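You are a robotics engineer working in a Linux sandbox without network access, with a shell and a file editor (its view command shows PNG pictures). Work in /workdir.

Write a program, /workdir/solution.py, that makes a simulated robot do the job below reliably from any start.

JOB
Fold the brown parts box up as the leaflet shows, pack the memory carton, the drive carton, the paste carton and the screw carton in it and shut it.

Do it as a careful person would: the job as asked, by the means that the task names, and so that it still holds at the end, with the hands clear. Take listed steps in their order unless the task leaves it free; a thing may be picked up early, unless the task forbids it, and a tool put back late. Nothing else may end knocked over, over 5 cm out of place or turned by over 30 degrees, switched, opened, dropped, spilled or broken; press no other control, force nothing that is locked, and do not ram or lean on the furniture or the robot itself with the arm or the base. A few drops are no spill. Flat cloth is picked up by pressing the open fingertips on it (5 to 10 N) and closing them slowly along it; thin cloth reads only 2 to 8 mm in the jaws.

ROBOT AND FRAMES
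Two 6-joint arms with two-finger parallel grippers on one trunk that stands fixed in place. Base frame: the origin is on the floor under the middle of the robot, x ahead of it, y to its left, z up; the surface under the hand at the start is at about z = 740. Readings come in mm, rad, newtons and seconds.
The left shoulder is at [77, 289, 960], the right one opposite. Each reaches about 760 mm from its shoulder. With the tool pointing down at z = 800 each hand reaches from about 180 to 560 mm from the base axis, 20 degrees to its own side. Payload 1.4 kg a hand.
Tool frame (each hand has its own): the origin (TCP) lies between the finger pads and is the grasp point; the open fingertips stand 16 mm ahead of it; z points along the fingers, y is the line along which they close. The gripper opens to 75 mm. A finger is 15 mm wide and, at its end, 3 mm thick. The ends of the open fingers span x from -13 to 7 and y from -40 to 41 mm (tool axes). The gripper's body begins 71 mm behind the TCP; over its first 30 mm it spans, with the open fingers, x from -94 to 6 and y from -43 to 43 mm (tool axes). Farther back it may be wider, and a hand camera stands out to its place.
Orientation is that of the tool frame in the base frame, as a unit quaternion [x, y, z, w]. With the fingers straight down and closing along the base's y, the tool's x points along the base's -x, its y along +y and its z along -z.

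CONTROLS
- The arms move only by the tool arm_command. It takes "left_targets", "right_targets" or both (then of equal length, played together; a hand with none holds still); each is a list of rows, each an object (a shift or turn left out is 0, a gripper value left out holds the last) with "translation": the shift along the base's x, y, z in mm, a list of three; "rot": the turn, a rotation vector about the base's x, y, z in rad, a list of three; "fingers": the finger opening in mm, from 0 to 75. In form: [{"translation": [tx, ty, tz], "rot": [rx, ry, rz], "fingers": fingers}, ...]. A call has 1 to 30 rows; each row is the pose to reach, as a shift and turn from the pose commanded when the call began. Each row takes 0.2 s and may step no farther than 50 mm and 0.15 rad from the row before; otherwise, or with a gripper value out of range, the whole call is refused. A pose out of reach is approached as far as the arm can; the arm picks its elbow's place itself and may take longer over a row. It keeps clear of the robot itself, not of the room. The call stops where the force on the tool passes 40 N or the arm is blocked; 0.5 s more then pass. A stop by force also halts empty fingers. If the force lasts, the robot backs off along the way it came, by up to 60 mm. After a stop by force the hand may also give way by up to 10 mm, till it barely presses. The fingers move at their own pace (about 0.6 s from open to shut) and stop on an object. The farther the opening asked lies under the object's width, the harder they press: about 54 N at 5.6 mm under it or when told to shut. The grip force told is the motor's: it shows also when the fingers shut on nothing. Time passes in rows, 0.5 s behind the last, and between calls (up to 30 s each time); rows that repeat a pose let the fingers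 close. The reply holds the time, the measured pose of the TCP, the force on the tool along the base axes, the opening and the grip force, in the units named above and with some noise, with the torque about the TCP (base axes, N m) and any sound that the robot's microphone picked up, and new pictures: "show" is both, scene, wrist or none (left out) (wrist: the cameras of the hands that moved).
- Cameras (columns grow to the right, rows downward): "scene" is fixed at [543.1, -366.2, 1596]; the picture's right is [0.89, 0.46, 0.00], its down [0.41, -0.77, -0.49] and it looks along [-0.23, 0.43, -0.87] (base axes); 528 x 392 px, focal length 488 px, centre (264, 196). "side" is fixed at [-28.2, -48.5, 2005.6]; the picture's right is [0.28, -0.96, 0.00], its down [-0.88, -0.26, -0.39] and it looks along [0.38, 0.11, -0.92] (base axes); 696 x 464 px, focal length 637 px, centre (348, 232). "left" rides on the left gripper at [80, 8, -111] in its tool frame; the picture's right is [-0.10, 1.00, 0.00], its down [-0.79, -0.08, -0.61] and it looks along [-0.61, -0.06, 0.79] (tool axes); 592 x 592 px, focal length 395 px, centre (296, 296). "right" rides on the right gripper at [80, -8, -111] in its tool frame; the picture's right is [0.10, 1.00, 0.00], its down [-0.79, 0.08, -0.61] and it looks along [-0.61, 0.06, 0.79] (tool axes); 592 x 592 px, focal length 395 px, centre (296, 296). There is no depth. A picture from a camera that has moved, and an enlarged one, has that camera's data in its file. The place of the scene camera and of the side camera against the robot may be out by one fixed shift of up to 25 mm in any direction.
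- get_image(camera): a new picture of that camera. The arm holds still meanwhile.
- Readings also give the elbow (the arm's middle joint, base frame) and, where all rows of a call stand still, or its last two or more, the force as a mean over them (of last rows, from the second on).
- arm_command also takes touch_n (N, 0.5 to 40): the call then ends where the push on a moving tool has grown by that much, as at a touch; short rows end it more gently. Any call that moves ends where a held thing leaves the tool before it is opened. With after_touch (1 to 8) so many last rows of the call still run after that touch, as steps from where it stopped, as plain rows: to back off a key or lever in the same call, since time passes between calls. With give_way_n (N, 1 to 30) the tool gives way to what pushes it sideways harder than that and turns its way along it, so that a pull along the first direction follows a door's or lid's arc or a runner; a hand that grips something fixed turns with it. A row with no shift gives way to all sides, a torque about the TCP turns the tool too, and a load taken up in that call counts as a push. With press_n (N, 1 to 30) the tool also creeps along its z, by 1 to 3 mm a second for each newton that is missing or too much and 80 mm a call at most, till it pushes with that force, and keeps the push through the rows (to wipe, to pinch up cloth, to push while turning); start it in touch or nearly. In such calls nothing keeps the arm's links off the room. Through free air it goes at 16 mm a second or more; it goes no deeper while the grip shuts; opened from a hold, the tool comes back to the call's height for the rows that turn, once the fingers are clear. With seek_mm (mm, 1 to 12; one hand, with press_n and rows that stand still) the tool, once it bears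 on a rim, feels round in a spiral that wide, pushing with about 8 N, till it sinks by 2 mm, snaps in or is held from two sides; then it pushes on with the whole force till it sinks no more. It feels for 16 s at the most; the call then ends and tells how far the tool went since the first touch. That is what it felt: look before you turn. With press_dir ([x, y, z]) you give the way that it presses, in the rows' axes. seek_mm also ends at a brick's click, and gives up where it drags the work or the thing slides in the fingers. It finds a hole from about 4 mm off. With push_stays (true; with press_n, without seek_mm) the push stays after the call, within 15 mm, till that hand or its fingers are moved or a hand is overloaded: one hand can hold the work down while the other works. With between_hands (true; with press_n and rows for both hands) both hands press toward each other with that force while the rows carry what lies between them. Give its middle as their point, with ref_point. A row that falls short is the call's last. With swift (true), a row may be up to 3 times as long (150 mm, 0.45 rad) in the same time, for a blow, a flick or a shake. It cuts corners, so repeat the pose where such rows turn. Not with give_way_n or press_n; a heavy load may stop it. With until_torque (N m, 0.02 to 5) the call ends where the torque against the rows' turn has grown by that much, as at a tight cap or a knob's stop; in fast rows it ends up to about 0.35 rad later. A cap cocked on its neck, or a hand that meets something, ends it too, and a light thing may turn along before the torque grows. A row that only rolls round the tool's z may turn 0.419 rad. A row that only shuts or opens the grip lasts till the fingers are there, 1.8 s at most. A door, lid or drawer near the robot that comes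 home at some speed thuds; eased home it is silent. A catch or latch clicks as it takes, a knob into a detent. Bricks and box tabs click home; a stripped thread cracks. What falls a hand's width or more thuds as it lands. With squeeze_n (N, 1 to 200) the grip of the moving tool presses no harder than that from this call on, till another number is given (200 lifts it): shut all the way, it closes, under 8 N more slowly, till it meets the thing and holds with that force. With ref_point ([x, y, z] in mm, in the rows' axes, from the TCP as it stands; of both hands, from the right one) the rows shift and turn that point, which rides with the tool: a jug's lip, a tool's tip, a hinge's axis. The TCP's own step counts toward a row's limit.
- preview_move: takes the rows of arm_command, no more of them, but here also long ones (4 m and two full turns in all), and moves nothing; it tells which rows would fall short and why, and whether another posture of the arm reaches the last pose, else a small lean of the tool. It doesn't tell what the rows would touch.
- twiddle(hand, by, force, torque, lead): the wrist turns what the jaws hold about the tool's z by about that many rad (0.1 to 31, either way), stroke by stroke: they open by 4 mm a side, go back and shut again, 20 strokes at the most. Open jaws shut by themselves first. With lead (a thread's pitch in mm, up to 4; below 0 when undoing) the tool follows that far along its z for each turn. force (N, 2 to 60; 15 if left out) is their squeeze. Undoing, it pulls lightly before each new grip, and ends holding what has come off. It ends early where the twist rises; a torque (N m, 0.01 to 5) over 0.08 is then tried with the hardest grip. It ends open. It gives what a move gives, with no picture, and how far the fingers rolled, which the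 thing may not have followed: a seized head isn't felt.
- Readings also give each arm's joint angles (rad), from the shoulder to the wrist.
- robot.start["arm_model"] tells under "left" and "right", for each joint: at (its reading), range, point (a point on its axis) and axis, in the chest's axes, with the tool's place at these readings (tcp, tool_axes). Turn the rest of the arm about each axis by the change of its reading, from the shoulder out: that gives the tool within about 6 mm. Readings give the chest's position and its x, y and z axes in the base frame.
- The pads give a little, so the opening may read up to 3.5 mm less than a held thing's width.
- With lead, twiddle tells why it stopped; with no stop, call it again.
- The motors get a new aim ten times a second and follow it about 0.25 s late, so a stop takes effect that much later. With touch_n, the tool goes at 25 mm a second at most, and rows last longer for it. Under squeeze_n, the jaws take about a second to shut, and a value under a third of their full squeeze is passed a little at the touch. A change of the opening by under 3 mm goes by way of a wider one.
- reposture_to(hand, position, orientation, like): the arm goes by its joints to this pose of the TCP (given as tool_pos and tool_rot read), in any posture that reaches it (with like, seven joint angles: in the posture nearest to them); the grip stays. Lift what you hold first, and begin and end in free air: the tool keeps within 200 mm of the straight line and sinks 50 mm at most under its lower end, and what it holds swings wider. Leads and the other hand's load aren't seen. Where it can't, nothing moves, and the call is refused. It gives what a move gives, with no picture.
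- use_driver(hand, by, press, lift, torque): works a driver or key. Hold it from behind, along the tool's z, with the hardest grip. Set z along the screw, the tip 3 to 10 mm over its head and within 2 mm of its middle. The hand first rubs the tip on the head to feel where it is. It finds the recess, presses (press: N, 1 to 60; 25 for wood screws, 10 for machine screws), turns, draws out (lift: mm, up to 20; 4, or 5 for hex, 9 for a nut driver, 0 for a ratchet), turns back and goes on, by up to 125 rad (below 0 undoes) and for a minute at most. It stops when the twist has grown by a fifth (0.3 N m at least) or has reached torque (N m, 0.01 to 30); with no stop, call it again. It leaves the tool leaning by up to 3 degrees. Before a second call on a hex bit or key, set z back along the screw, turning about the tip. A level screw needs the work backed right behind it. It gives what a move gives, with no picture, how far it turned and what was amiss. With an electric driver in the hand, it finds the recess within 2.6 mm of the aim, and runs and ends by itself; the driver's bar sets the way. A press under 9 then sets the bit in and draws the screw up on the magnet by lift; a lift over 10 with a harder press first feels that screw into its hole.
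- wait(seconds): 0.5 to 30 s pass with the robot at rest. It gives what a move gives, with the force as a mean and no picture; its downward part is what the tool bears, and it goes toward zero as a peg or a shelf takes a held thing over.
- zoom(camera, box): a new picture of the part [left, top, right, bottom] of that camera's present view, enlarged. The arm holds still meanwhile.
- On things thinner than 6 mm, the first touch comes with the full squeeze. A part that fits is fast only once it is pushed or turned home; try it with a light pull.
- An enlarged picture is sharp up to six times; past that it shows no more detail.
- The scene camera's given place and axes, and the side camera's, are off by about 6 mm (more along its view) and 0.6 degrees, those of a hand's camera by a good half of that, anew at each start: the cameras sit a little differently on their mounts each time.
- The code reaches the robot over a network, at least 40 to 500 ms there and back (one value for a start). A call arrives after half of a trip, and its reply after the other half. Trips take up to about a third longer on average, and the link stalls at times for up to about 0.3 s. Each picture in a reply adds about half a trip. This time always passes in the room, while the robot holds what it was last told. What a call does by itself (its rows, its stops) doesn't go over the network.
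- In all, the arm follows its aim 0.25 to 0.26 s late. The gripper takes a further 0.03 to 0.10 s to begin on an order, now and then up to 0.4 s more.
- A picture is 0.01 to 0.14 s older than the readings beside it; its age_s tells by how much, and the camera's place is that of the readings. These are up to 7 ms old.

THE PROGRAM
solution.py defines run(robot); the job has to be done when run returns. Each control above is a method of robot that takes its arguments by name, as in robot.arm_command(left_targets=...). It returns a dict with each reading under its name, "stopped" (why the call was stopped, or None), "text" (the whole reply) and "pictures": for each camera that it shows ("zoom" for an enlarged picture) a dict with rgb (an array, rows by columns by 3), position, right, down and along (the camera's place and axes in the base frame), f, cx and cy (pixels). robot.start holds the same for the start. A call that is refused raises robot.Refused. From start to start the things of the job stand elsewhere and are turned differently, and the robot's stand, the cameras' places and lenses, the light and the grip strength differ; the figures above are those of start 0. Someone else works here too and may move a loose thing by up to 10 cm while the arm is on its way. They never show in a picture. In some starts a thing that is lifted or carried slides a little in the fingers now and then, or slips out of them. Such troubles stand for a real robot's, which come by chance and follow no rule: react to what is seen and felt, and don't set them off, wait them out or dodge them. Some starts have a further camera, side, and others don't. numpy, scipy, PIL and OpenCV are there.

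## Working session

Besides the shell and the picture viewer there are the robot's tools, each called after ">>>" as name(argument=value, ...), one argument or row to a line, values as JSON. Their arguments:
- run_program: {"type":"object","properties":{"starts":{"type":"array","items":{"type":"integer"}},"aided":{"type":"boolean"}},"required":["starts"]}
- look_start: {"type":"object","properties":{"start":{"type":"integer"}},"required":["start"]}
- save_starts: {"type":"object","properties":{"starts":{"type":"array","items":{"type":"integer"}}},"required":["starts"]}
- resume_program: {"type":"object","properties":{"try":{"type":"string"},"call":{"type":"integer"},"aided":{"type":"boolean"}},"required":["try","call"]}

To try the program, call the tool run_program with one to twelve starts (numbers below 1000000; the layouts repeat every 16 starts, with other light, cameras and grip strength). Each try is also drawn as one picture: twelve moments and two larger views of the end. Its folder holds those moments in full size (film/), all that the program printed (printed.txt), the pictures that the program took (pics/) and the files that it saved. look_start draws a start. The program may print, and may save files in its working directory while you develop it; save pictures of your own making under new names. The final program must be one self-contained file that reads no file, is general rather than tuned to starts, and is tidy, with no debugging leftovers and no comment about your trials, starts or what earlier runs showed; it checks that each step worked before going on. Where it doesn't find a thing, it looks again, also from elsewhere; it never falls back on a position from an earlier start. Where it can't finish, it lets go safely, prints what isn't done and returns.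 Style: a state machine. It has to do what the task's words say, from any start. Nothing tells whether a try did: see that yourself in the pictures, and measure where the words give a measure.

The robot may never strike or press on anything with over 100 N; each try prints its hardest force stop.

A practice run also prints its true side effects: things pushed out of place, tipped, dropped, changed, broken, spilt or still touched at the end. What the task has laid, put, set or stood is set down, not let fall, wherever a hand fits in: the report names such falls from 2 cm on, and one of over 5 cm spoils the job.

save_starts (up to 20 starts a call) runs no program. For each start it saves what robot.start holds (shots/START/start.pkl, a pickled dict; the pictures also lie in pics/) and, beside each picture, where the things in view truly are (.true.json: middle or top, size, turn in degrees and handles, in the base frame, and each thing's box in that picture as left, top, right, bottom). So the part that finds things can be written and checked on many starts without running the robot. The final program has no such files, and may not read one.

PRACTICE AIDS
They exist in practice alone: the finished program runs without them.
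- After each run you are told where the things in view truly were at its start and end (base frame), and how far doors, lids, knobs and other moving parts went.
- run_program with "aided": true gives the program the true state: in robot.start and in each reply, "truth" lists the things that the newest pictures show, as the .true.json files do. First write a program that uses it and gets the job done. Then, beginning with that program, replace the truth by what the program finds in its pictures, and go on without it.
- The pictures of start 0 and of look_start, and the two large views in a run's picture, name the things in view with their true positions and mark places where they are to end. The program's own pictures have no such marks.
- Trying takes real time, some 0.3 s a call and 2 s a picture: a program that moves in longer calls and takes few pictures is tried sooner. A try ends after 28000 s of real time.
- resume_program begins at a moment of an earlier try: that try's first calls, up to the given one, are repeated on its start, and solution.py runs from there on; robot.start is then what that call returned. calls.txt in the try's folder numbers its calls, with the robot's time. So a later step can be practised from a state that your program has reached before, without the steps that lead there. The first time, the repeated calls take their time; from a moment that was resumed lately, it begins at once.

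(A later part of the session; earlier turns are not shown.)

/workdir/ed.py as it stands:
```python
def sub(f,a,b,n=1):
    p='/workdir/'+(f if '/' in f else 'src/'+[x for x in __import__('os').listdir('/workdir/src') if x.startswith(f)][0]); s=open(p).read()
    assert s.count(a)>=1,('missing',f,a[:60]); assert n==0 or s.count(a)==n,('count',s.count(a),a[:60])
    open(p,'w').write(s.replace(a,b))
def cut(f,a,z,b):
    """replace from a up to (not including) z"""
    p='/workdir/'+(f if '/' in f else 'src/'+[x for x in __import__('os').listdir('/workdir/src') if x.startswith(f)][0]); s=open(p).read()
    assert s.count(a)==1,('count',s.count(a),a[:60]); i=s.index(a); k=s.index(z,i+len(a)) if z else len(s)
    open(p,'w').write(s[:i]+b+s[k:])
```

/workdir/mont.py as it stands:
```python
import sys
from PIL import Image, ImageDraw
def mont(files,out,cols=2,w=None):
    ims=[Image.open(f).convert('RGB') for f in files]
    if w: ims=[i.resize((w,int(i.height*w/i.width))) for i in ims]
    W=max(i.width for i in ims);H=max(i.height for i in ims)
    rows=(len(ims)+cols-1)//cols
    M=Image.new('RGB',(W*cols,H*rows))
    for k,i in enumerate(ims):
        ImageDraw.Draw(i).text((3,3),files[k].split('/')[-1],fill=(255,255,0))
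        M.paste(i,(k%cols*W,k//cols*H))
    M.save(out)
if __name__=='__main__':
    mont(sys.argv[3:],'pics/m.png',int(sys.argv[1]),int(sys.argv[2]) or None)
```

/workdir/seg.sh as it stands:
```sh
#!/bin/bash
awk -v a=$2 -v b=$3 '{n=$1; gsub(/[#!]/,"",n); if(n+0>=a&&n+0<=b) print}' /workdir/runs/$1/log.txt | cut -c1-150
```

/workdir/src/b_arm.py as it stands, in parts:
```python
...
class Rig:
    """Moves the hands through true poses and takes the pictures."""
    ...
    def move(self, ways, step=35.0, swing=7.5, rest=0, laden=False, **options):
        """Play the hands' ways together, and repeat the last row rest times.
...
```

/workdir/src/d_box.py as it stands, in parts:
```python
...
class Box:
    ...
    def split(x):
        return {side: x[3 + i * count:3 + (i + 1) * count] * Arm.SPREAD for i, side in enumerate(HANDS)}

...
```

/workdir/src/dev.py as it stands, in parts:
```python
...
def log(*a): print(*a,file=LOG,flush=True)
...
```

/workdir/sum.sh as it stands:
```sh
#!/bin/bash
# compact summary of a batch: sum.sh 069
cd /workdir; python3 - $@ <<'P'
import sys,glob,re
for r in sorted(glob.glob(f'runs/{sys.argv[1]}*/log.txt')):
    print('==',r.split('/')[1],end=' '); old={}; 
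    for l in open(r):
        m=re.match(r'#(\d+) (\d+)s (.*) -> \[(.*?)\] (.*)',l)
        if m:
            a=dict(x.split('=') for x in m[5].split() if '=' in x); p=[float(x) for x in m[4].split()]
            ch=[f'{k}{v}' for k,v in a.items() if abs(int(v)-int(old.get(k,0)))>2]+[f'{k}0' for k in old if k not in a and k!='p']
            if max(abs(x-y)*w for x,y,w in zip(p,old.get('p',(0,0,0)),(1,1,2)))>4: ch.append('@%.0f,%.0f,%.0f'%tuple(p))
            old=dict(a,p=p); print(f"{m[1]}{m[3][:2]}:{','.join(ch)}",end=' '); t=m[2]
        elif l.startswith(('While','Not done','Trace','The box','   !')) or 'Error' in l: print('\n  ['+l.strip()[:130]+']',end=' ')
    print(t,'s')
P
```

>>> run_program(
  starts=[0,2,3,4,14,19],
  aided=true,
)

```text
start 0: the program ran to its end; ended at 1168 s after 578 calls; force stops 1, the hardest at 40 N; side effects: none; picture: runs/070_start0/film.png
truly, at the start (base frame, mm): brown parts box middle [424.0, 154.0, 741.0], turned 2.0 degrees; memory carton middle [430.0, -137.0, 749.0], turned -165.0 degrees; brown parts box inside top [424.0, 155.0, 743.0], turned 2.0 degrees; drive carton middle [450.0, -212.0, 749.0], turned 9.0 degrees; paste carton middle [544.0, -87.0, 750.0], turned -18.0 degrees; screw carton middle [625.0, -134.0, 750.0], turned -144.0 degrees; brown parts box left side middle [313.0, 150.0, 741.0], turned to 0.0 degrees (shut 90.0, open 0.0); brown parts box left front ear middle [316.0, 53.0, 742.0], turned to 0.0 degrees (shut 90.0, open 0.0); brown parts box front wall middle [427.0, 57.0, 742.0], turned to 0.0 degrees (shut 90.0, open 0.0); yellow tray middle [355.0, -330.0, 752.0], turned -90.0 degrees; brown parts box wall top middle [427.0, 29.0, 742.0], turned to 0.0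 degrees (shut 90.0, open 0.0); brown parts box left back ear middle [310.0, 246.0, 741.0], turned to 0.0 degrees (shut 90.0, open 0.0); brown parts box inner wall middle [428.0, 2.0, 742.0], turned to 0.0 degrees (shut 90.0, open 0.0); brown parts box back wall middle [421.0, 250.0, 742.0], turned to 0.0 degrees (shut 90.0, open 0.0); cracked fan middle [465.0, -335.0, 747.0], turned -82.0 degrees; thumb screw middle [417.0, -440.0, 789.0], turned -90.0 degrees
truly, at the end (base frame, mm): brown parts box middle [402.0, 60.0, 741.0], turned -2.0 degrees; memory carton middle [430.0, -137.0, 749.0], turned -165.0 degrees; brown parts box inside top [402.0, 62.0, 743.0], turned -2.0 degrees; drive carton middle [450.0, -212.0, 749.0], turned 9.0 degrees; paste carton middle [544.0, -87.0, 750.0], turned -18.0 degrees; screw carton middle [625.0, -134.0, 750.0], turned -144.0 degrees; brown parts box wall top middle [400.0, -8.0, 791.0], turned to 83.8 degrees (shut 90.0, open 0.0); brown parts box left front ear middle [343.0, -6.0, 766.0], turned to 89.6 degrees (shut 90.0, open 0.0); brown parts box left back ear middle [345.0, 131.0, 766.0], turned to 89.5 degrees (shut 90.0, open 0.0); brown parts box front wall middle [400.0, -11.0, 766.0], turned to 89.4 degrees (shut 90.0, open 0.0); brown parts box lid flap middle [400.0, 0.0, 770.0], turned to 87.2 degrees (shut 90.0, open 0.0); brown parts box inner wall middle [400.0, -4.0, 767.0], turned to 95.3 degrees (shut 90.0, open 0.0); brown parts box back wall middle [405.0, 133.0, 766.0], turned to 87.5 degrees (shut 90.0, open 0.0); brown parts box lid middle [403.0, 67.0, 791.0], turned to 92.5 degrees (shut 90.0, open 0.0); brown parts box left lid wing middle [323.0, 67.0, 772.0], turned to 97.0 degrees (shut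 90.0, open 0.0); brown parts box left side middle [316.0, 63.0, 766.0], turned to 89.2 degrees (shut 90.0, open 0.0)
truly, parts that move: brown parts box left side turns from 90 (shut) to 0 (open) degrees: 0 at the start, 0 to 147.5 on the way, 89.2 at the end; brown parts box left front ear turns from 90 (shut) to 0 (open) degrees: 0 at the start, -31.4 to 154 on the way, 89.6 at the end; brown parts box front wall turns from 90 (shut) to 0 (open) degrees: 0 at the start, -0.3 to 89.8 on the way, 89.4 at the end; brown parts box wall top turns from 90 (shut) to 0 (open) degrees: 0 at the start, 0 to 97.2 on the way, 83.8 at the end; brown parts box left back ear turns from 90 (shut) to 0 (open) degrees: 0 at the start, -27.6 to 157.7 on the way, 89.5 at the end; brown parts box inner wall turns from 90 (shut) to 0 (open) degrees: 0 at the start, 0 to 108.7 on the way, 95.3 at the end; brown parts box back wall turns from 90 (shut) to 0 (open) degrees: 0 at the start, -0.9 to 90.5 on the way, 87.5 at the end; brown parts box right side turns from 90 (shut) to 0 (open) degrees: 0 at the start, 0 to 147.1 on the way, 89.2 at the end

start 2: the program ran to its end; ended at 115 s after 93 calls; force stops 0; side effects: none; picture: runs/070_start2/film.png
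truly, at the start (base frame, mm): brown parts box middle [378.0, 143.0, 741.0], turned 19.0 degrees; memory carton middle [578.0, -169.0, 749.0], turned 20.0 degrees; brown parts box inside top [377.0, 144.0, 743.0], turned 19.0 degrees; drive carton middle [388.0, -111.0, 749.0], turned 96.0 degrees; paste carton middle [465.0, -85.0, 750.0], turned -100.0 degrees; screw carton middle [533.0, -63.0, 750.0], turned 158.0 degrees; brown parts box left side middle [273.0, 106.0, 741.0], turned to -0.0 degrees (shut 90.0, open 0.0); brown parts box left front ear middle [305.0, 14.0, 741.0], turned to -0.0 degrees (shut 90.0, open 0.0); yellow tray middle [355.0, -280.0, 752.0], turned -90.0 degrees; brown parts box front wall middle [409.0, 52.0, 741.0], turned to -0.0 degrees (shut 90.0, open 0.0); brown parts box wall top middle [419.0, 26.0, 741.0], turned to -0.0 degrees (shut 90.0, open 0.0); brown parts box inner wall middle [428.0, 0.0, 741.0], turned to -0.0 degrees (shut 90.0, open 0.0); brown parts box left back ear middle [241.0, 197.0, 741.0], turned to 0.0 degrees (shut 90.0, open 0.0); cracked fan middle [465.0, -285.0, 747.0], turned -82.0 degrees; brown parts box back wall middle [346.0, 234.0, 741.0], turned to -0.0 degrees (shut 90.0, open 0.0); thumb screw middle [417.0, -390.0, 789.0], turned -90.0 degrees
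truly, at the end (base frame, mm): brown parts box middle [408.0, 147.0, 741.0], turned 19.0 degrees; memory carton middle [578.0, -169.0, 749.0], turned 20.0 degrees; brown parts box inside top [408.0, 149.0, 743.0], turned 19.0 degrees; drive carton middle [388.0, -111.0, 749.0], turned 96.0 degrees; paste carton middle [465.0, -85.0, 750.0], turned -100.0 degrees; screw carton middle [533.0, -63.0, 750.0], turned 158.0 degrees; brown parts box left back ear middle [272.0, 201.0, 742.0], turned to 0.2 degrees (shut 90.0, open 0.0); brown parts box left lid wing middle [251.0, 294.0, 742.0], turned to 0.0 degrees (shut 90.0, open 0.0); brown parts box back wall middle [377.0, 238.0, 742.0], turned to 0.0 degrees (shut 90.0, open 0.0); brown parts box lid middle [347.0, 324.0, 742.0], turned to -0.0 degrees (shut 90.0, open 0.0); brown parts box left side middle [303.0, 111.0, 742.0], turned to 0.2 degrees (shut 90.0, open 0.0); brown parts box left front ear middle [335.0, 19.0, 742.0], turned to -0.0 degrees (shut 90.0, open 0.0); yellow tray middle [355.0, -280.0, 752.0], turned -90.0 degrees; brown parts box lid flap middle [319.0, 406.0, 741.0], turned to -0.0 degrees (shut 90.0, open 0.0); brown parts box right lid wing middle [441.0, 360.0, 742.0], turned to 0.1 degrees (shut 90.0, open 0.0); brown parts box right back ear middle [482.0, 274.0, 742.0], turned to 0.2 degrees (shut 90.0, open 0.0)
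truly, parts that move: brown parts box left side turns from 90 (shut) to 0 (open) degrees: -0 at the start, -0 to 0.2 on the way, 0.2 at the end; brown parts box left front ear turns from 90 (shut) to 0 (open) degrees: -0 at the start, -0 to -0 on the way, -0 at the end; brown parts box front wall turns from 90 (shut) to 0 (open) degrees: -0 at the start, -0 to -0 on the way, 0 at the end; brown parts box wall top turns from 90 (shut) to 0 (open) degrees: -0 at the start, -0 to -0 on the way, 0 at the end; brown parts box inner wall turns from 90 (shut) to 0 (open) degrees: -0 at the start, -0 to -0 on the way, -0 at the end; brown parts box left back ear turns from 90 (shut) to 0 (open) degrees: 0 at the start, 0 to 0.2 on the way, 0.2 at the end; brown parts box back wall turns from 90 (shut) to 0 (open) degrees: -0 at the start, -0 to 0.1 on the way, 0 at the end; brown parts box right side turns from 90 (shut) to 0 (open) degrees: -0 at the start, -0 to 0.2 on the way, 0.2 at the end

start 3: the program ran to its end; ended at 692 s after 441 calls; force stops 0; side effects: none; picture: runs/070_start3/film.png
truly, at the start (base frame, mm): brown parts box middle [459.0, 149.0, 741.0], turned -1.0 degrees; memory carton middle [562.0, -151.0, 749.0], turned 95.0 degrees; brown parts box inside top [459.0, 151.0, 743.0], turned -1.0 degrees; drive carton middle [674.0, -203.0, 749.0], turned 27.0 degrees; paste carton middle [597.0, -272.0, 750.0], turned 3.0 degrees; screw carton middle [416.0, -141.0, 750.0], turned 48.0 degrees; yellow tray middle [455.0, -330.0, 752.0], turned -90.0 degrees; brown parts box left side middle [347.0, 151.0, 741.0], turned to -0.0 degrees (shut 90.0, open 0.0); brown parts box left front ear middle [346.0, 53.0, 741.0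], turned to -0.0 degrees (shut 90.0, open 0.0); thumb screw middle [433.0, -440.0, 789.0], turned -90.0 degrees; brown parts box left back ear middle [349.0, 247.0, 741.0], turned to 0.0 degrees (shut 90.0, open 0.0); brown parts box front wall middle [457.0, 53.0, 741.0], turned to -0.0 degrees (shut 90.0, open 0.0); thumb screw middle [517.0, -440.0, 789.0], turned -90.0 degrees; brown parts box inner wall middle [457.0, -2.0, 741.0], turned to 0.0 degrees (shut 90.0, open 0.0); brown parts box wall top middle [457.0, 25.0, 741.0], turned to -0.0 degrees (shut 90.0, open 0.0); cracked fan middle [565.0, -335.0, 747.0], turned -82.0 degrees
truly, at the end (base frame, mm): brown parts box middle [430.0, 148.0, 741.0], turned 1.0 degrees; memory carton middle [562.0, -151.0, 749.0], turned 95.0 degrees; brown parts box inside top [430.0, 150.0, 743.0], turned 1.0 degrees; drive carton middle [674.0, -203.0, 749.0], turned 27.0 degrees; paste carton middle [597.0, -272.0, 750.0], turned 3.0 degrees; screw carton middle [416.0, -141.0, 750.0], turned 48.0 degrees; brown parts box left back ear middle [369.0, 216.0, 767.0], turned to 89.3 degrees (shut 90.0, open 0.0); brown parts box left side middle [343.0, 146.0, 766.0], turned to 87.6 degrees (shut 90.0, open 0.0); brown parts box left lid wing middle [326.0, 336.0, 742.0], turned to -0.0 degrees (shut 90.0, open 0.0); brown parts box back wall middle [428.0, 245.0, 742.0], turned to 0.2 degrees (shut 90.0, open 0.0); brown parts box lid middle [426.0, 336.0, 742.0], turned to -0.3 degrees (shut 90.0, open 0.0); brown parts box right back ear middle [489.0, 218.0, 767.0], turned to 90.7 degrees (shut 90.0, open 0.0); brown parts box left front ear middle [374.0, 78.0, 767.0], turned to 88.5 degrees (shut 90.0, open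 0.0); brown parts box wall top middle [433.0, 46.0, 784.0], turned to 34.3 degrees (shut 90.0, open 0.0); brown parts box inner wall middle [432.0, 69.0, 796.0], turned to 71.7 degrees (shut 90.0, open 0.0); brown parts box front wall middle [432.0, 62.0, 761.0], turned to 52.1 degrees (shut 90.0, open 0.0)
truly, parts that move: brown parts box left side turns from 90 (shut) to 0 (open) degrees: -0 at the start, -0 to 147.5 on the way, 87.6 at the end; brown parts box left front ear turns from 90 (shut) to 0 (open) degrees: -0 at the start, -31.4 to 153.3 on the way, 88.5 at the end; brown parts box left back ear turns from 90 (shut) to 0 (open) degrees: 0 at the start, -27.8 to 155.6 on the way, 89.3 at the end; brown parts box front wall turns from 90 (shut) to 0 (open) degrees: -0 at the start, -0.3 to 90.9 on the way, 52.1 at the end; brown parts box inner wall turns from 90 (shut) to 0 (open) degrees: 0 at the start, 0 to 126.9 on the way, 71.7 at the end; brown parts box wall top turns from 90 (shut) to 0 (open) degrees: -0 at the start, -0.5 to 60.9 on the way, 34.3 at the end; brown parts box back wall turns from 90 (shut) to 0 (open) degrees: -0 at the start, -0 to 0.7 on the way, 0.2 at the end; brown parts box left lid wing turns from 90 (shut) to 0 (open) degrees: 0 at the start, 0 to 0 on the way, -0 at the end

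start 4: the program ran to its end; ended at 983 s after 541 calls; force stops 0; side effects: none; picture: runs/070_start4/film.png
truly, at the start (base frame, mm): brown parts box middle [432.0, 163.0, 741.0], turned 3.0 degrees; memory carton middle [314.0, -54.0, 749.0], turned 180.0 degrees; brown parts box inside top [432.0, 165.0, 743.0], turned 3.0 degrees; drive carton middle [576.0, -72.0, 749.0], turned 109.0 degrees; paste carton middle [497.0, -112.0, 750.0], turned -138.0 degrees; screw carton middle [299.0, -158.0, 750.0], turned -164.0 degrees; yellow tray middle [355.0, -280.0, 752.0], turned -90.0 degrees; brown parts box left front ear middle [326.0, 60.0, 741.0], turned to -0.0 degrees (shut 90.0, open 0.0); brown parts box left side middle [321.0, 158.0, 741.0], turned to 0.0 degrees (shut 90.0, open 0.0); brown parts box inner wall middle [439.0, 12.0, 741.0], turned to -0.0 degrees (shut 90.0, open 0.0); cracked fan middle [465.0, -285.0, 747.0], turned -82.0 degrees; brown parts box wall top middle [438.0, 39.0, 741.0], turned to -0.0 degrees (shut 90.0, open 0.0); thumb screw middle [333.0, -390.0, 789.0], turned -90.0 degrees; brown parts box left back ear middle [317.0, 253.0, 741.0], turned to 0.0 degrees (shut 90.0, open 0.0); brown parts box front wall middle [437.0, 67.0, 741.0], turned to -0.0 degrees (shut 90.0, open 0.0); thumb screw middle [417.0, -390.0, 789.0], turned -90.0 degrees
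truly, at the end (base frame, mm): brown parts box middle [396.0, 40.0, 741.0], turned -2.0 degrees; memory carton middle [313.0, -57.0, 749.0], turned 178.0 degrees; brown parts box inside top [396.0, 41.0, 743.0], turned -2.0 degrees; drive carton middle [576.0, -72.0, 749.0], turned 109.0 degrees; paste carton middle [497.0, -112.0, 750.0], turned -138.0 degrees; screw carton middle [299.0, -158.0, 750.0], turned -164.0 degrees; brown parts box wall top middle [394.0, -29.0, 791.0], turned to 81.2 degrees (shut 90.0, open 0.0); brown parts box left front ear middle [337.0, -27.0, 766.0], turned to 89.6 degrees (shut 90.0, open 0.0); brown parts box front wall middle [394.0, -32.0, 766.0], turned to 89.5 degrees (shut 90.0, open 0.0); brown parts box inner wall middle [394.0, -25.0, 767.0], turned to 97.9 degrees (shut 90.0, open 0.0); brown parts box lid flap middle [394.0, -21.0, 769.0], turned to 86.5 degrees (shut 90.0, open 0.0); brown parts box left back ear middle [339.0, 110.0, 766.0], turned to 89.7 degrees (shut 90.0, open 0.0); brown parts box back wall middle [398.0, 112.0, 766.0], turned to 87.5 degrees (shut 90.0, open 0.0); brown parts box lid middle [396.0, 47.0, 790.0], turned to 93.2 degrees (shut 90.0, open 0.0); brown parts box left lid wing middle [317.0, 46.0, 771.0], turned to 97.7 degrees (shut 90.0, open 0.0); brown parts box right front ear middle [452.0, -30.0, 766.0], turned to 89.6 degrees (shut 90.0, open 0.0)
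truly, parts that move: brown parts box left front ear turns from 90 (shut) to 0 (open) degrees: -0 at the start, -32.9 to 156.4 on the way, 89.6 at the end; brown parts box left side turns from 90 (shut) to 0 (open) degrees: 0 at the start, 0 to 147.8 on the way, 89.3 at the end; brown parts box inner wall turns from 90 (shut) to 0 (open) degrees: -0 at the start, -0 to 103.8 on the way, 97.9 at the end; brown parts box wall top turns from 90 (shut) to 0 (open) degrees: -0 at the start, -0 to 98 on the way, 81.2 at the end; brown parts box left back ear turns from 90 (shut) to 0 (open) degrees: 0 at the start, -27.8 to 156.5 on the way, 89.7 at the end; brown parts box front wall turns from 90 (shut) to 0 (open) degrees: -0 at the start, -0.2 to 90.5 on the way, 89.5 at the end; brown parts box left lid wing turns from 90 (shut) to 0 (open) degrees: 0 at the start, 0 to 172 on the way, 97.7 at the end; brown parts box back wall turns from 90 (shut) to 0 (open) degrees: -0 at the start, -0.8 to 90.6 on the way, 87.5 at the end

start 14: the program ran to its end; ended at 111 s after 95 calls; force stops 1, the hardest at 40 N; side effects: none; picture: runs/070_start14/film.png
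truly, at the start (base frame, mm): brown parts box middle [393.0, 107.0, 741.0], turned 16.0 degrees; memory carton middle [365.0, -139.0, 749.0], turned -69.0 degrees; brown parts box inside top [392.0, 108.0, 743.0], turned 16.0 degrees; drive carton middle [461.0, -161.0, 749.0], turned -144.0 degrees; paste carton middle [653.0, -88.0, 750.0], turned -156.0 degrees; screw carton middle [567.0, -104.0, 750.0], turned 167.0 degrees; yellow tray middle [355.0, -280.0, 752.0], turned -90.0 degrees; brown parts box left side middle [286.0, 75.0, 741.0], turned to 0.0 degrees (shut 90.0, open 0.0); brown parts box left back ear middle [259.0, 167.0, 741.0], turned to 0.0 degrees (shut 90.0, open 0.0); brown parts box back wall middle [365.0, 199.0, 741.0], turned to -0.0 degrees (shut 90.0, open 0.0); cracked fan middle [465.0, -285.0, 747.0], turned -82.0 degrees; thumb screw middle [333.0, -390.0, 789.0], turned -90.0 degrees; brown parts box inner wall middle [436.0, -39.0, 741.0], turned to -0.0 degrees (shut 90.0, open 0.0); brown parts box left front ear middle [314.0, -18.0, 741.0], turned to -0.0 degrees (shut 90.0, open 0.0); thumb screw middle [417.0, -390.0, 789.0], turned -90.0 degrees; brown parts box front wall middle [420.0, 14.0, 741.0], turned to -0.0 degrees (shut 90.0, open 0.0)
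truly, at the end (base frame, mm): brown parts box middle [416.0, 155.0, 742.0], turned 17.0 degrees; memory carton middle [365.0, -139.0, 749.0], turned -69.0 degrees; brown parts box inside top [415.0, 157.0, 743.0], turned 17.0 degrees; drive carton middle [461.0, -161.0, 749.0], turned -144.0 degrees; paste carton middle [653.0, -88.0, 750.0], turned -156.0 degrees; screw carton middle [567.0, -104.0, 750.0], turned 167.0 degrees; brown parts box left back ear middle [282.0, 215.0, 742.0], turned to 0.4 degrees (shut 90.0, open 0.0); brown parts box left lid wing middle [265.0, 309.0, 742.0], turned to 0.0 degrees (shut 90.0, open 0.0); brown parts box back wall middle [388.0, 248.0, 741.0], turned to 0.0 degrees (shut 90.0, open 0.0); brown parts box lid middle [362.0, 335.0, 741.0], turned to -0.0 degrees (shut 90.0, open 0.0); brown parts box left side middle [309.0, 124.0, 742.0], turned to 0.3 degrees (shut 90.0, open 0.0); brown parts box left front ear middle [337.0, 30.0, 742.0], turned to -0.0 degrees (shut 90.0, open 0.0); brown parts box lid flap middle [338.0, 418.0, 741.0], turned to -0.0 degrees (shut 90.0, open 0.0); brown parts box right lid wing middle [458.0, 366.0, 742.0], turned to 0.0 degrees (shut 90.0, open 0.0); brown parts box right back ear middle [495.0, 279.0, 742.0], turned to 0.4 degrees (shut 90.0, open 0.0); yellow tray middle [355.0, -280.0, 752.0], turned -90.0 degrees
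truly, parts that move: brown parts box left side turns from 90 (shut) to 0 (open) degrees: 0 at the start, 0 to 0.3 on the way, 0.3 at the end; brown parts box left back ear turns from 90 (shut) to 0 (open) degrees: 0 at the start, 0 to 0.4 on the way, 0.4 at the end; brown parts box back wall turns from 90 (shut) to 0 (open) degrees: -0 at the start, -0 to 0.2 on the way, 0 at the end; brown parts box inner wall turns from 90 (shut) to 0 (open) degrees: -0 at the start, -0 to -0 on the way, -0 at the end; brown parts box left front ear turns from 90 (shut) to 0 (open) degrees: -0 at the start, -0 to -0 on the way, -0 at the end; brown parts box front wall turns from 90 (shut) to 0 (open) degrees: -0 at the start, -0 to -0 on the way, -0 at the end; brown parts box left lid wing turns from 90 (shut) to 0 (open) degrees: 0 at the start, 0 to 0 on the way, 0 at the end; brown parts box lid turns from 90 (shut) to 0 (open) degrees: -0 at the start, -0.1 to -0 on the way, -0 at the end

start 19: the program ran to its end; ended at 600 s after 318 calls; force stops 0; side effects: none; picture: runs/070_start19/film.png
truly, at the start (base frame, mm): brown parts box middle [459.0, 149.0, 741.0], turned -1.0 degrees; memory carton middle [562.0, -151.0, 749.0], turned 95.0 degrees; brown parts box inside top [459.0, 151.0, 743.0], turned -1.0 degrees; drive carton middle [674.0, -203.0, 749.0], turned 27.0 degrees; paste carton middle [597.0, -272.0, 750.0], turned 3.0 degrees; screw carton middle [416.0, -141.0, 750.0], turned 48.0 degrees; brown parts box left front ear middle [346.0, 53.0, 741.0], turned to -0.0 degrees (shut 90.0, open 0.0); brown parts box left side middle [347.0, 151.0, 741.0], turned to -0.0 degrees (shut 90.0, open 0.0); brown parts box front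 wall middle [457.0, 53.0, 741.0], turned to -0.0 degrees (shut 90.0, open 0.0); brown parts box wall top middle [457.0, 25.0, 741.0], turned to -0.0 degrees (shut 90.0, open 0.0); brown parts box inner wall middle [457.0, -2.0, 741.0], turned to 0.0 degrees (shut 90.0, open 0.0); brown parts box left back ear middle [349.0, 247.0, 741.0], turned to 0.0 degrees (shut 90.0, open 0.0); yellow tray middle [455.0, -330.0, 752.0], turned -90.0 degrees; brown parts box back wall middle [460.0, 246.0, 741.0], turned to -0.0 degrees (shut 90.0, open 0.0); brown parts box right front ear middle [568.0, 50.0, 741.0], turned to -0.0 degrees (shut 90.0, open 0.0); brown parts box right side middle [570.0, 148.0, 741.0], turned to -0.0 degrees (shut 90.0, open 0.0)
truly, at the end (base frame, mm): brown parts box middle [420.0, 154.0, 741.0], turned 1.0 degrees; memory carton middle [562.0, -151.0, 749.0], turned 95.0 degrees; brown parts box inside top [420.0, 156.0, 743.0], turned 1.0 degrees; drive carton middle [674.0, -203.0, 749.0], turned 27.0 degrees; paste carton middle [597.0, -272.0, 750.0], turned 3.0 degrees; screw carton middle [416.0, -141.0, 750.0], turned 48.0 degrees; brown parts box left back ear middle [324.0, 247.0, 766.0], turned to -13.8 degrees (shut 90.0, open 0.0); brown parts box left side middle [332.0, 153.0, 766.0], turned to 87.4 degrees (shut 90.0, open 0.0); brown parts box left lid wing middle [316.0, 343.0, 742.0], turned to 0.0 degrees (shut 90.0, open 0.0); brown parts box back wall middle [418.0, 251.0, 742.0], turned to 0.0 degrees (shut 90.0, open 0.0); brown parts box left front ear middle [326.0, 56.0, 766.0], turned to -16.9 degrees (shut 90.0, open 0.0); brown parts box lid middle [416.0, 342.0, 742.0], turned to -0.0 degrees (shut 90.0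, open 0.0); brown parts box inner wall middle [423.0, 3.0, 745.0], turned to 6.8 degrees (shut 90.0, open 0.0); brown parts box right back ear middle [520.0, 250.0, 764.0], turned to -24.4 degrees (shut 90.0, open 0.0); brown parts box wall top middle [422.0, 30.0, 742.0], turned to 0.4 degrees (shut 90.0, open 0.0); brown parts box right side middle [510.0, 156.0, 766.0], turned to 80.6 degrees (shut 90.0, open 0.0)
truly, parts that move: brown parts box left front ear turns from 90 (shut) to 0 (open) degrees: -0 at the start, -34.8 to -0 on the way, -16.9 at the end; brown parts box left side turns from 90 (shut) to 0 (open) degrees: -0 at the start, -0 to 148.2 on the way, 87.4 at the end; brown parts box front wall turns from 90 (shut) to 0 (open) degrees: -0 at the start, -0.3 to 0.9 on the way, 0 at the end; brown parts box wall top turns from 90 (shut) to 0 (open) degrees: -0 at the start, -0 to 10.1 on the way, 0.4 at the end; brown parts box inner wall turns from 90 (shut) to 0 (open) degrees: 0 at the start, 0 to 22.2 on the way, 6.8 at the end; brown parts box left back ear turns from 90 (shut) to 0 (open) degrees: 0 at the start, -29.2 to 0.1 on the way, -13.8 at the end; brown parts box back wall turns from 90 (shut) to 0 (open) degrees: -0 at the start, -0 to 0.6 on the way, 0 at the end; brown parts box right front ear turns from 90 (shut) to 0 (open) degrees: -0 at the start, -54.5 to 0.1 on the way, -24.4 at the end
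```

```bash
cd /workdir; ./sum.sh 070; grep -h -A3 "^pre" runs/070_start[02]/log.txt | cut -c1-200
```

```text
== 070_start0 24fi:@423,147,2 44la:@398,149,0 79me: 93lo:IW8 107lo:LS5 121lo:LS16 135lo: 149lo:RS10 171ra:LS87,RS17,LF-15,LB-13 193ra:RS87,RF-14,RB-14 210fo:LS79,LB92 
  [!#214 stopped in row 20 (left hand): the force on the tool passed its limit at 40 N (the readings are from after the stop); the co] 
  [While trying to fold in the right back ear: a move of the left hand was cut short] 224fo: 241fo:RS77,RB92 258fo:LF90 275fo:RF157 303ra:RS88,RF92,FW29 
  [!#316 stopped in row 3 (right hand): the held thing left the tool; the commanded pose is now the measured one] 
  [!#328 heard: click, click] 339ro:LS89,FW90,WT80,IW99 351br:@398,55,-0 365lo:LW15 379lo: 393lo:RW11 407lo:FL12,RW18 429cr:LW101 451cr:RW81 467cr: 483cr: 499cr:RW102 521cr:FL58 539ra:WT83,IW96,BW28,LW97 555ra:BW46,LID17 578sh:BW88,LID92,FL87 
  [The box is folded, packed and shut.] 1166 s
== 070_start14 24fi:@394,100,17 
  [!#37 stopped in row 6 (left hand): the force on the tool passed its limit at 40 N (the readings are from after the stop); the comm] 
  [While trying to lay the blank straight: a move of the left hand was cut short] 47la:@407,120,18 59la:@418,147,18 71la: 83la: 95la: 
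  [Not done: lay the blank straight, measure the hands against the blank, loosen the inner wall, loosen the left side, loosen the rig] 111 s
== 070_start19 23fi:@458,151,-0 42la:@437,153,-1 53la:@430,152,-0 88me: 102lo:IW6 116lo:LS7 130lo:@421,153,1 144lo:RS9 166ra:LS13,RS17 188ra:LS17 210ra:LS88,LF-17,LB-14 232ra:RS20 254ra:RS80,RF-24,RB-24 270ra: 286ra: 302ra: 318ra: 
  [Not done: raise the right side, fold in the left back ear, fold in the right back ear, fold in the left front ear, fold in the rig] 599 s
== 070_start2 25fi:@382,148,19 45la:@412,152,19 57la: 69la: 81la: 93la: 
  [Not done: lay the blank straight, measure the hands against the blank, loosen the inner wall, loosen the left side, loosen the rig] 114 s
== 070_start3 23fi:@458,150,-0 42la:@435,151,-1 76me: 90lo:IW8 104lo:LS13 118lo: 132lo:RS14 154ra:LS87,RS22,LF-15,LB-13 176ra:RS87,RF-16,RB-16,@428,156,2 193fo:LS78,LB90 210fo:RS77,RB91 227fo:LF88 244fo:RS80,RF158 272ra:LS82,RS88,RF91,FW9 300ra:LS77,FW29 
  [!#315 stopped in row 3 (right hand): the held thing left the tool; the commanded pose is now the measured one] 336ro:LS88,FW52,WT34,IW72,@430,150,2 
  [!#351 stopped in row 3 (right hand): the held thing left the tool; the commanded pose is now the measured one] 372ro: 405ro: 
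  [!#420 stopped in row 3 (right hand): the held thing left the tool; the commanded pose is now the measured one] 441ro: 
  [Not done: roll in the inner wall, lock the tabs, bring the lid into reach, loosen the left lid wing, loosen the right lid wing, lo] 691 s
== 070_start4 24fi:@435,170,2 44la:@408,152,1 55la:@402,150,1 90me: 104lo:IW6 118lo:LS11 132lo: 146lo:RS9 168ra:LS87,RS17,LF-16,LB-13 190ra:RS87,RF-16,RB-16,@394,156,4 207fo:LS79,LB91 224fo:RS79,RB94 241fo:LF91 258fo:RF153 286ra:LS86,RS88,RF89,FW29 
  [!#301 stopped in row 3 (right hand): the held thing left the tool; the commanded pose is now the measured one] 
  [!#311 heard: click, click] 322ro:LS89,FW90,WT80,IW99 334br:@398,55,-0 348lo: 362lo:LW15 376lo: 390lo:RW5 404lo:RW15 418lo:FL12,RW22 440cr:LW102 462cr:RW101 484cr:FL58 502ra:BW29,LW98 518ra:BW46,LID17,@397,45,-2 541sh:RB90,BW88,LID93,FL86 
  [The box is folded, packed and shut.] 981 s
pre [ 0.5 -0.1 -0.7]
settled 40.5 [ 0.2 -0.8 -0.3] clock: 40.5
left_tool_pos: [317.5, 258.6, 1007.6]
left_tool_rot: [0.375, 0.908, -0.031, 0.184]
--
pre [-0.8  0.6  0.2]
settled 34.1 [ 0.6  0.  -0.4] clock: 34.1
left_tool_pos: [310.9, 254.7, 995.5]
left_tool_rot: [0.365, 0.924, -0.051, 0.103]
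```

```bash
cd /workdir
./seg.sh 070_start2 46 54 | grep " l "| cut -c1-100; echo; ./seg.sh 070_start14 34 38 | cut -c1-100; echo; ./seg.sh 070_start0 211 216| cut -c1-100;  ./seg.sh 070_start0 225 230| cut -c1-100; echo; ./seg.sh 070_start19 236 266 | sed 's/LS=88//; s/L[FB]=-[0-9]*//g' | cut -c1-100; python3 mont.py 3 400 runs/070_start2/p04[89].jpg runs/070_start19/p24[3-7].jpg runs/070_start19/p26[0-3].jpg 2>&1 | tail -1;  python3 mont.py 4 380 runs/070_start19/p24[3-7].jpg runs/070_start19/p26[0-3].jpg
```

```text
 #46 59s l tip(-2.4,40.8,74.8) lag(-2,0,-0) F(-4,2,1) g69.9/0 dz-0.3
 #47 60s l tip(-1.6,38.7,13.0) lag(-1,-2,1) F(-0,1,2) g69.9/0 dz-0.5
 #48 61s l tip(-0.7,39.6,1.9) lag(-0,-1,2) F(-0,0,4) g69.9/0 dz-0.3
 #49 65s l tip(-10.7,45.9,0.1) lag(-2,-1,7) F(-1,-4,20) g69.5/0 dz-0.7
 #50 66s l tip(-8.5,41.4,1.2) lag(7,-2,3) F(4,-2,10) g69.9/0 dz-0.5
 #51 67s l tip(-9.3,40.8,1.2) lag(11,-3,3) F(4,-2,8) g69.9/0 dz-0.3
 #52 68s l tip(-10.1,41.2,15.2) lag(-1,0,-1) F(-1,0,-2) g69.9/0 dz-0.3
 #53 71s l tip(-82.7,100.4,235.7) lag(1,-3,-2) F(0,-1,-2) g0.0/36 dz0.0

 #34 43s l tip(-3.0,38.6,12.6) lag(-2,-2,1) F(1,0,4) g70.4/0 dz-0.3
 #35 44s l tip(-3.0,40.8,7.9) lag(-3,-0,8) F(-4,1,22) g70.2/0 dz0.1
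 #36 47s l tip(-12.9,47.2,4.2) lag(-5,-2,9) F(-6,-4,31) g69.8/0 dz-0.2
 #37 49s l tip(-12.7,11.0,12.6) lag(-12,-36,14) F(-3,-1,10) g68.8/0 dz-7.7
   !#37 stopped in row 6 (left hand): the force on the tool passed its limit at 40 N (the readings a
 #38 50s l tip(-14.8,13.0,23.7) lag(-2,2,-4) F(0,0,-2) g69.0/0 dz-7.4

 #211 407s r tip(-30.2,-50.8,79.2) lag(-0,-1,1) F(-6,-4,1) g0.0/38 dz0.0
 #212 408s r tip(-28.7,-50.1,9.9) lag(1,-0,1) F(1,-0,3) g0.0/38 dz0.0
 #213 411s r tip(-33.8,-56.8,-4.0) lag(18,40,37) F(-1,0,20) g0.0/38 dz0.0
 #214 416s l tip(129.2,105.2,23.3) lag(0,1,12) F(5,2,-2) g0.0/0 dz-0.0
   !#214 stopped in row 20 (left hand): the force on the tool passed its limit at 40 N (the readings
 #215 418s l tip(128.8,105.5,38.1) lag(-0,0,-0) F(3,0,-2) g0.0/0 dz-0.0
 #216 419s r tip(-31.9,-49.6,18.4) lag(-0,0,-0) F(3,2,-3) g0.0/38 dz0.0
 #225 435s r tip(-29.5,-52.5,78.8) lag(0,-2,0) F(-3,-3,1) g0.0/38 dz0.0
 #226 436s r tip(-29.0,-51.1,9.8) lag(1,-1,1) F(-2,-1,3) g0.0/38 dz0.0
 #227 438s r tip(-34.6,-56.9,-3.9) lag(17,40,37) F(1,1,20) g0.0/38 dz0.0
 #228 443s l tip(128.6,104.6,12.3) lag(-0,-0,2) F(-4,-2,3) g0.0/0 dz-0.0
 #229 448s l tip(65.7,111.4,9.7) lag(3,1,-2) F(3,0,-2) g0.0/0 dz-0.0
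 #230 T LS=79 RS=88 LF=-15 RB=38 IW=8 (397,155,741,0,0)

 #236 428s l tip(111.7,38.6,15.7) lag(-0,1,2) F(-4,-1,2) g56.3/0 dz-5.6
 #237 429s l tip(109.8,39.0,4.1) lag(1,-1,6) F(4,-0,6) g56.0/0 dz-6.0
 #238 T  RS=20  IW=7 (421,155,741,1,0)
 #239 432s l tip(104.0,37.4,4.1) lag(27,-4,3) F(9,0,6) g56.7/2 dz-6.1
 #240 T  RS=20  IW=7 (421,155,741,1,0)
 #241 434s l tip(99.8,37.4,8.8) lag(19,-1,-1) F(11,0,-0) g56.7/2 dz-6.9
 #242 T  RS=23  IW=7 (421,155,741,1,0)
 #243 439s l tip(15.5,39.5,29.6) lag(59,-9,-3) F(7,-2,10) g57.0/4 dz-8.9
 #244 T  RS=145  RF=-23  RB=-23 IW=7 (421,155,741,1,0)
 #246 450s l tip(66.9,38.3,56.3) lag(-16,0,0) F(-9,-1,0) g56.0/0 dz-9.5
 #247 T  RS=77  RF=-24 RB=-24 IW=7 (420,155,742,1,0)
 #248 453s l tip(-107.5,96.6,238.3) lag(-0,-2,1) F(3,1,2) g0.0/38 dz0.0
 #249 456s r tip(-30.1,-51.4,16.0) lag(0,-1,-2) F(1,1,-3) g0.0/38 dz0.0
 #250 459s r tip(-106.1,-263.7,241.9) lag(2,1,-1) F(2,2,0) g0.0/38 dz0.0
#254 459s raise the right side -> [420.  156.3   1.1]  RS=80  RF=-24  RB=-24 IW=7
 #255 463s r tip(-31.2,-50.9,75.2) lag(-1,-1,0) F(-4,-3,2) g0.0/38 dz0.0
 #256 464s r tip(-30.0,-52.4,9.1) lag(0,-2,0) F(-2,-1,0) g0.0/39 dz0.0
 #257 467s r tip(-36.2,-57.8,-4.0) lag(18,45,43) F(0,-1,24) g0.0/38 dz0.0
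 #258 470s l tip(93.2,37.7,54.4) lag(1,-0,3) F(-1,-1,3) g56.0/0 dz-5.6
 #259 474s l tip(8.0,40.7,26.9) lag(51,-8,-6) F(10,-1,6) g56.7/4 dz-10.1
 #260 T  RS=112  RF=-24  RB=-24 IW=7 (420,155,741,1,0)
 #262 484s l tip(71.0,39.0,56.4) lag(-12,1,0) F(-4,-1,-1) g56.0/0 dz-8.5
 #263 T  RS=80  RF=-24 RB=-24 IW=7 (420,155,741,1,0)
 #264 488s l tip(-104.9,99.6,238.6) lag(1,1,1) F(2,1,3) g0.0/34 dz-0.0
 #265 490s r tip(-31.3,-48.6,17.1) lag(-1,1,-1) F(5,4,-4) g0.0/39 dz0.0
 #266 494s r tip(-105.7,-263.3,246.6) lag(1,1,4) F(2,2,2) g0.0/39 dz0.0
FileNotFoundError: [Errno 2] No such file or directory: 'runs/070_start2/p04[89].jpg'
```

View /workdir/pics/m.png

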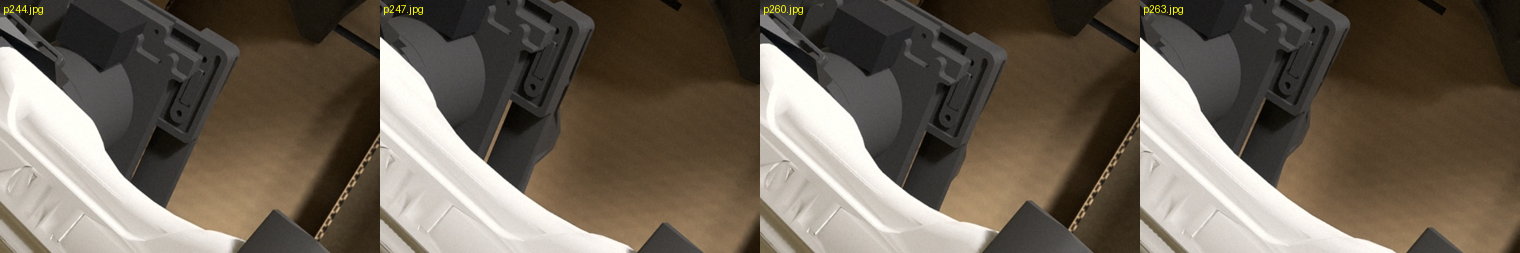

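```bash
cd /workdir; cat > an3.py <<'E'
import re,sys,glob,numpy as np
# per attempt of a goal: tips of the working hand
for r in sorted(glob.glob(f'runs/{sys.argv[1]}*/log.txt')):
    L=[]
    for l in open(r):
        if l.startswith('#'):
            if re.search(sys.argv[2],l.split('->')[0]):
                k=sys.argv[3].split(','); out=[]
                for a,b in zip(L,L[1:]):
                    if ' T ' in b and 'tip' in a:
                        out.append(' '.join(a.split()[3:6]).replace('tip','').replace('lag','l')+''.join(re.findall(r' (?:%s)=-?\d+'%'|'.join(k),b)))
                sel=eval('out['+sys.argv[4]+']') if len(sys.argv)>4 else out
                print(r.split('start')[1][:-8],l.split()[0],' | '.join(sel),'=>',*re.findall(r' (?:%s)=-?\d+'%'|'.join(k),l))
            L=[]
        else: L.append(l)
E
python3 an3.py 070 "raise the left side" LS -3:-1; python3 an3.py 070 "raise the right side" RS -3:-1;  python3 an3.py 070 "crease the left" LW -2:-1; python3 an3.py 070 "crease the right" RW -2:-1; ./seg.sh 070_start14 48 54 | cut -c1-90; head -1 runs/070_start14/log.txt | cut -c1-250
```

```text
0 #171 (-102.6,28.5,7.6) l(-15,-0,-5) F(-3,2,-1) LS=19 | (-19.8,30.4,28.9) l(-49,-18,-1) F(-15,1,14) LS=147 =>  LS=87
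19 #166 (-105.3,29.4,2.9) l(-16,0,-4) F(-4,1,-2) LS=11 | (30.1,50.0,25.5) l(-0,-0,1) F(1,0,1) =>  LS=13
19 #188 (-103.3,29.0,4.5) l(-15,-0,-3) F(-1,4,-2) LS=19 | (28.5,49.6,23.9) l(-2,-1,-1) F(-4,-1,1) =>  LS=17
19 #210 (-102.4,30.1,1.7) l(-15,1,-6) F(-5,0,1) LS=20 | (-18.4,32.6,29.6) l(-46,-16,5) F(-14,1,14) LS=148 =>  LS=88
3 #154 (-103.0,28.7,4.5) l(-15,-0,-4) F(-2,1,-3) LS=16 | (-20.1,31.8,28.8) l(-48,-16,5) F(-11,2,14) LS=146 =>  LS=87
4 #168 (-105.7,29.0,7.8) l(-17,-0,-3) F(-4,2,-2) LS=14 | (-19.1,31.5,30.2) l(-45,-17,9) F(-11,3,17) LS=148 =>  LS=87
0 #193 (102.3,37.9,8.7) l(22,-1,-0) F(2,0,0) RS=20 | (15.0,40.4,29.0) l(60,-11,1) F(13,0,10) RS=145 =>  RS=87
19 #232 (100.5,37.5,9.2) l(19,-1,-1) F(6,1,1) RS=21 | (-44.1,48.8,33.9) l(2,-1,1) F(0,1,1) RS=20 =>  RS=20
19 #254 (99.8,37.4,8.8) l(19,-1,-1) F(11,0,-0) RS=23 | (15.5,39.5,29.6) l(59,-9,-3) F(7,-2,10) RS=145 =>  RS=80
19 #270 (8.0,40.7,26.9) l(51,-8,-6) F(10,-1,6) RS=112 =>  RS=80
19 #286 (5.8,41.5,28.0) l(50,-7,-5) F(10,1,7) RS=99 =>  RS=79
19 #302 (6.3,40.9,28.2) l(50,-7,-5) F(10,0,6) RS=101 =>  RS=80
19 #318 (7.4,40.5,27.0) l(51,-8,-6) F(10,-0,6) RS=92 =>  RS=81
3 #176 (99.8,37.6,8.8) l(19,-1,-2) F(0,0,-0) RS=25 | (12.8,41.4,29.1) l(55,-8,-4) F(7,-1,10) RS=144 =>  RS=87
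4 #190 (102.3,38.0,9.4) l(20,-0,-4) F(9,2,-2) RS=20 | (13.8,42.8,29.4) l(56,-6,-9) F(9,-0,9) RS=144 =>  RS=87
0 #429 (-19.1,208.9,15.4) l(-13,-8,2) F(-5,-1,5) LW=168 =>  LW=101
4 #440 (-18.4,210.9,12.5) l(-11,-5,2) F(-5,-0,6) LW=172 =>  LW=102
0 #451 (15.6,208.8,16.1) l(17,-3,2) F(-1,0,3) RW=168 =>  RW=81
0 #467 (3.0,210.1,16.9) l(5,-1,1) F(-1,-1,3) RW=102 =>  RW=81
0 #483 (1.6,209.6,16.6) l(4,-2,1) F(1,-0,0) RW=101 =>  RW=81
0 #499 (10.6,209.3,16.4) l(12,-2,1) F(3,0,2) RW=170 =>  RW=102
4 #462 (18.3,209.1,16.0) l(19,-2,-1) F(-1,-1,4) RW=167 =>  RW=101
 #48 59s l tip(0.5,40.4,76.1) lag(1,1,1) F(-5,3,0) g70.0/0 dz-0.4
 #49 60s l tip(2.0,39.6,12.0) lag(2,1,0) F(-1,-1,3) g70.0/0 dz-0.5
 #50 61s l tip(1.3,41.4,7.3) lag(1,2,7) F(-4,0,23) g70.0/0 dz0.1
 #51 64s l tip(-9.3,46.6,4.3) lag(-2,-1,10) F(-3,-1,32) g69.8/0 dz-0.3
 #52 66s l tip(-4.4,26.1,9.1) lag(-1,-21,11) F(-5,-8,30) g69.0/0 dz-4.5
 #53 66s l tip(-1.8,42.8,8.1) lag(7,-24,11) F(-4,-11,27) g69.0/0 dz-4.1
 #54 68s l tip(-3.8,42.4,21.7) lag(-2,-0,-2) F(1,-1,-4) g70.0/0 dz-4.5
off [-1.2 -7.2  1.1] [2.7 3.6 2.4 2.3 2.  2.  3.2 3.2] [-0.5 -0.1  0.7  5.   1.3  0.2 18.8 -8.5  5.2 -3.4 -1.   6.2  0.4  0.2 -0.1  0.1  0.6  0.5] [ 0.2 -0.6  0.3  0.2  0.1 -2.7  1.  -9.1 -3.7 -2.6  2.3  0.4  0.4 -0.1  0.1 -0.2  0.1 -0.1]
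```

```bash
cd /workdir; ls runs/070_start19/film | tr '\n' ' '; grep -E "^(259|260|261|275|276|277|291|292|293|307|308|309) " runs/070_start19/calls.txt | tr '\n' ';'; python3 mont.py 2 600 runs/070_start19/p244.jpg runs/070_start19/p308.jpg
```

```text
00_0s.png 01_25s.png 02_50s.png 03_78s.png 04_104s.png 05_133s.png 06_188s.png 07_241s.png 08_299s.png 09_374s.png 10_499s.png 11_600s.png 259 473.7 s arm_command;260 473.9 s zoom;261 481.7 s wait;275 508.7 s arm_command;276 508.9 s zoom;277 516.7 s wait;291 543.5 s arm_command;292 543.8 s zoom;293 551.6 s wait;307 578.5 s arm_command;308 579.0 s zoom;309 586.8 s wait;
```

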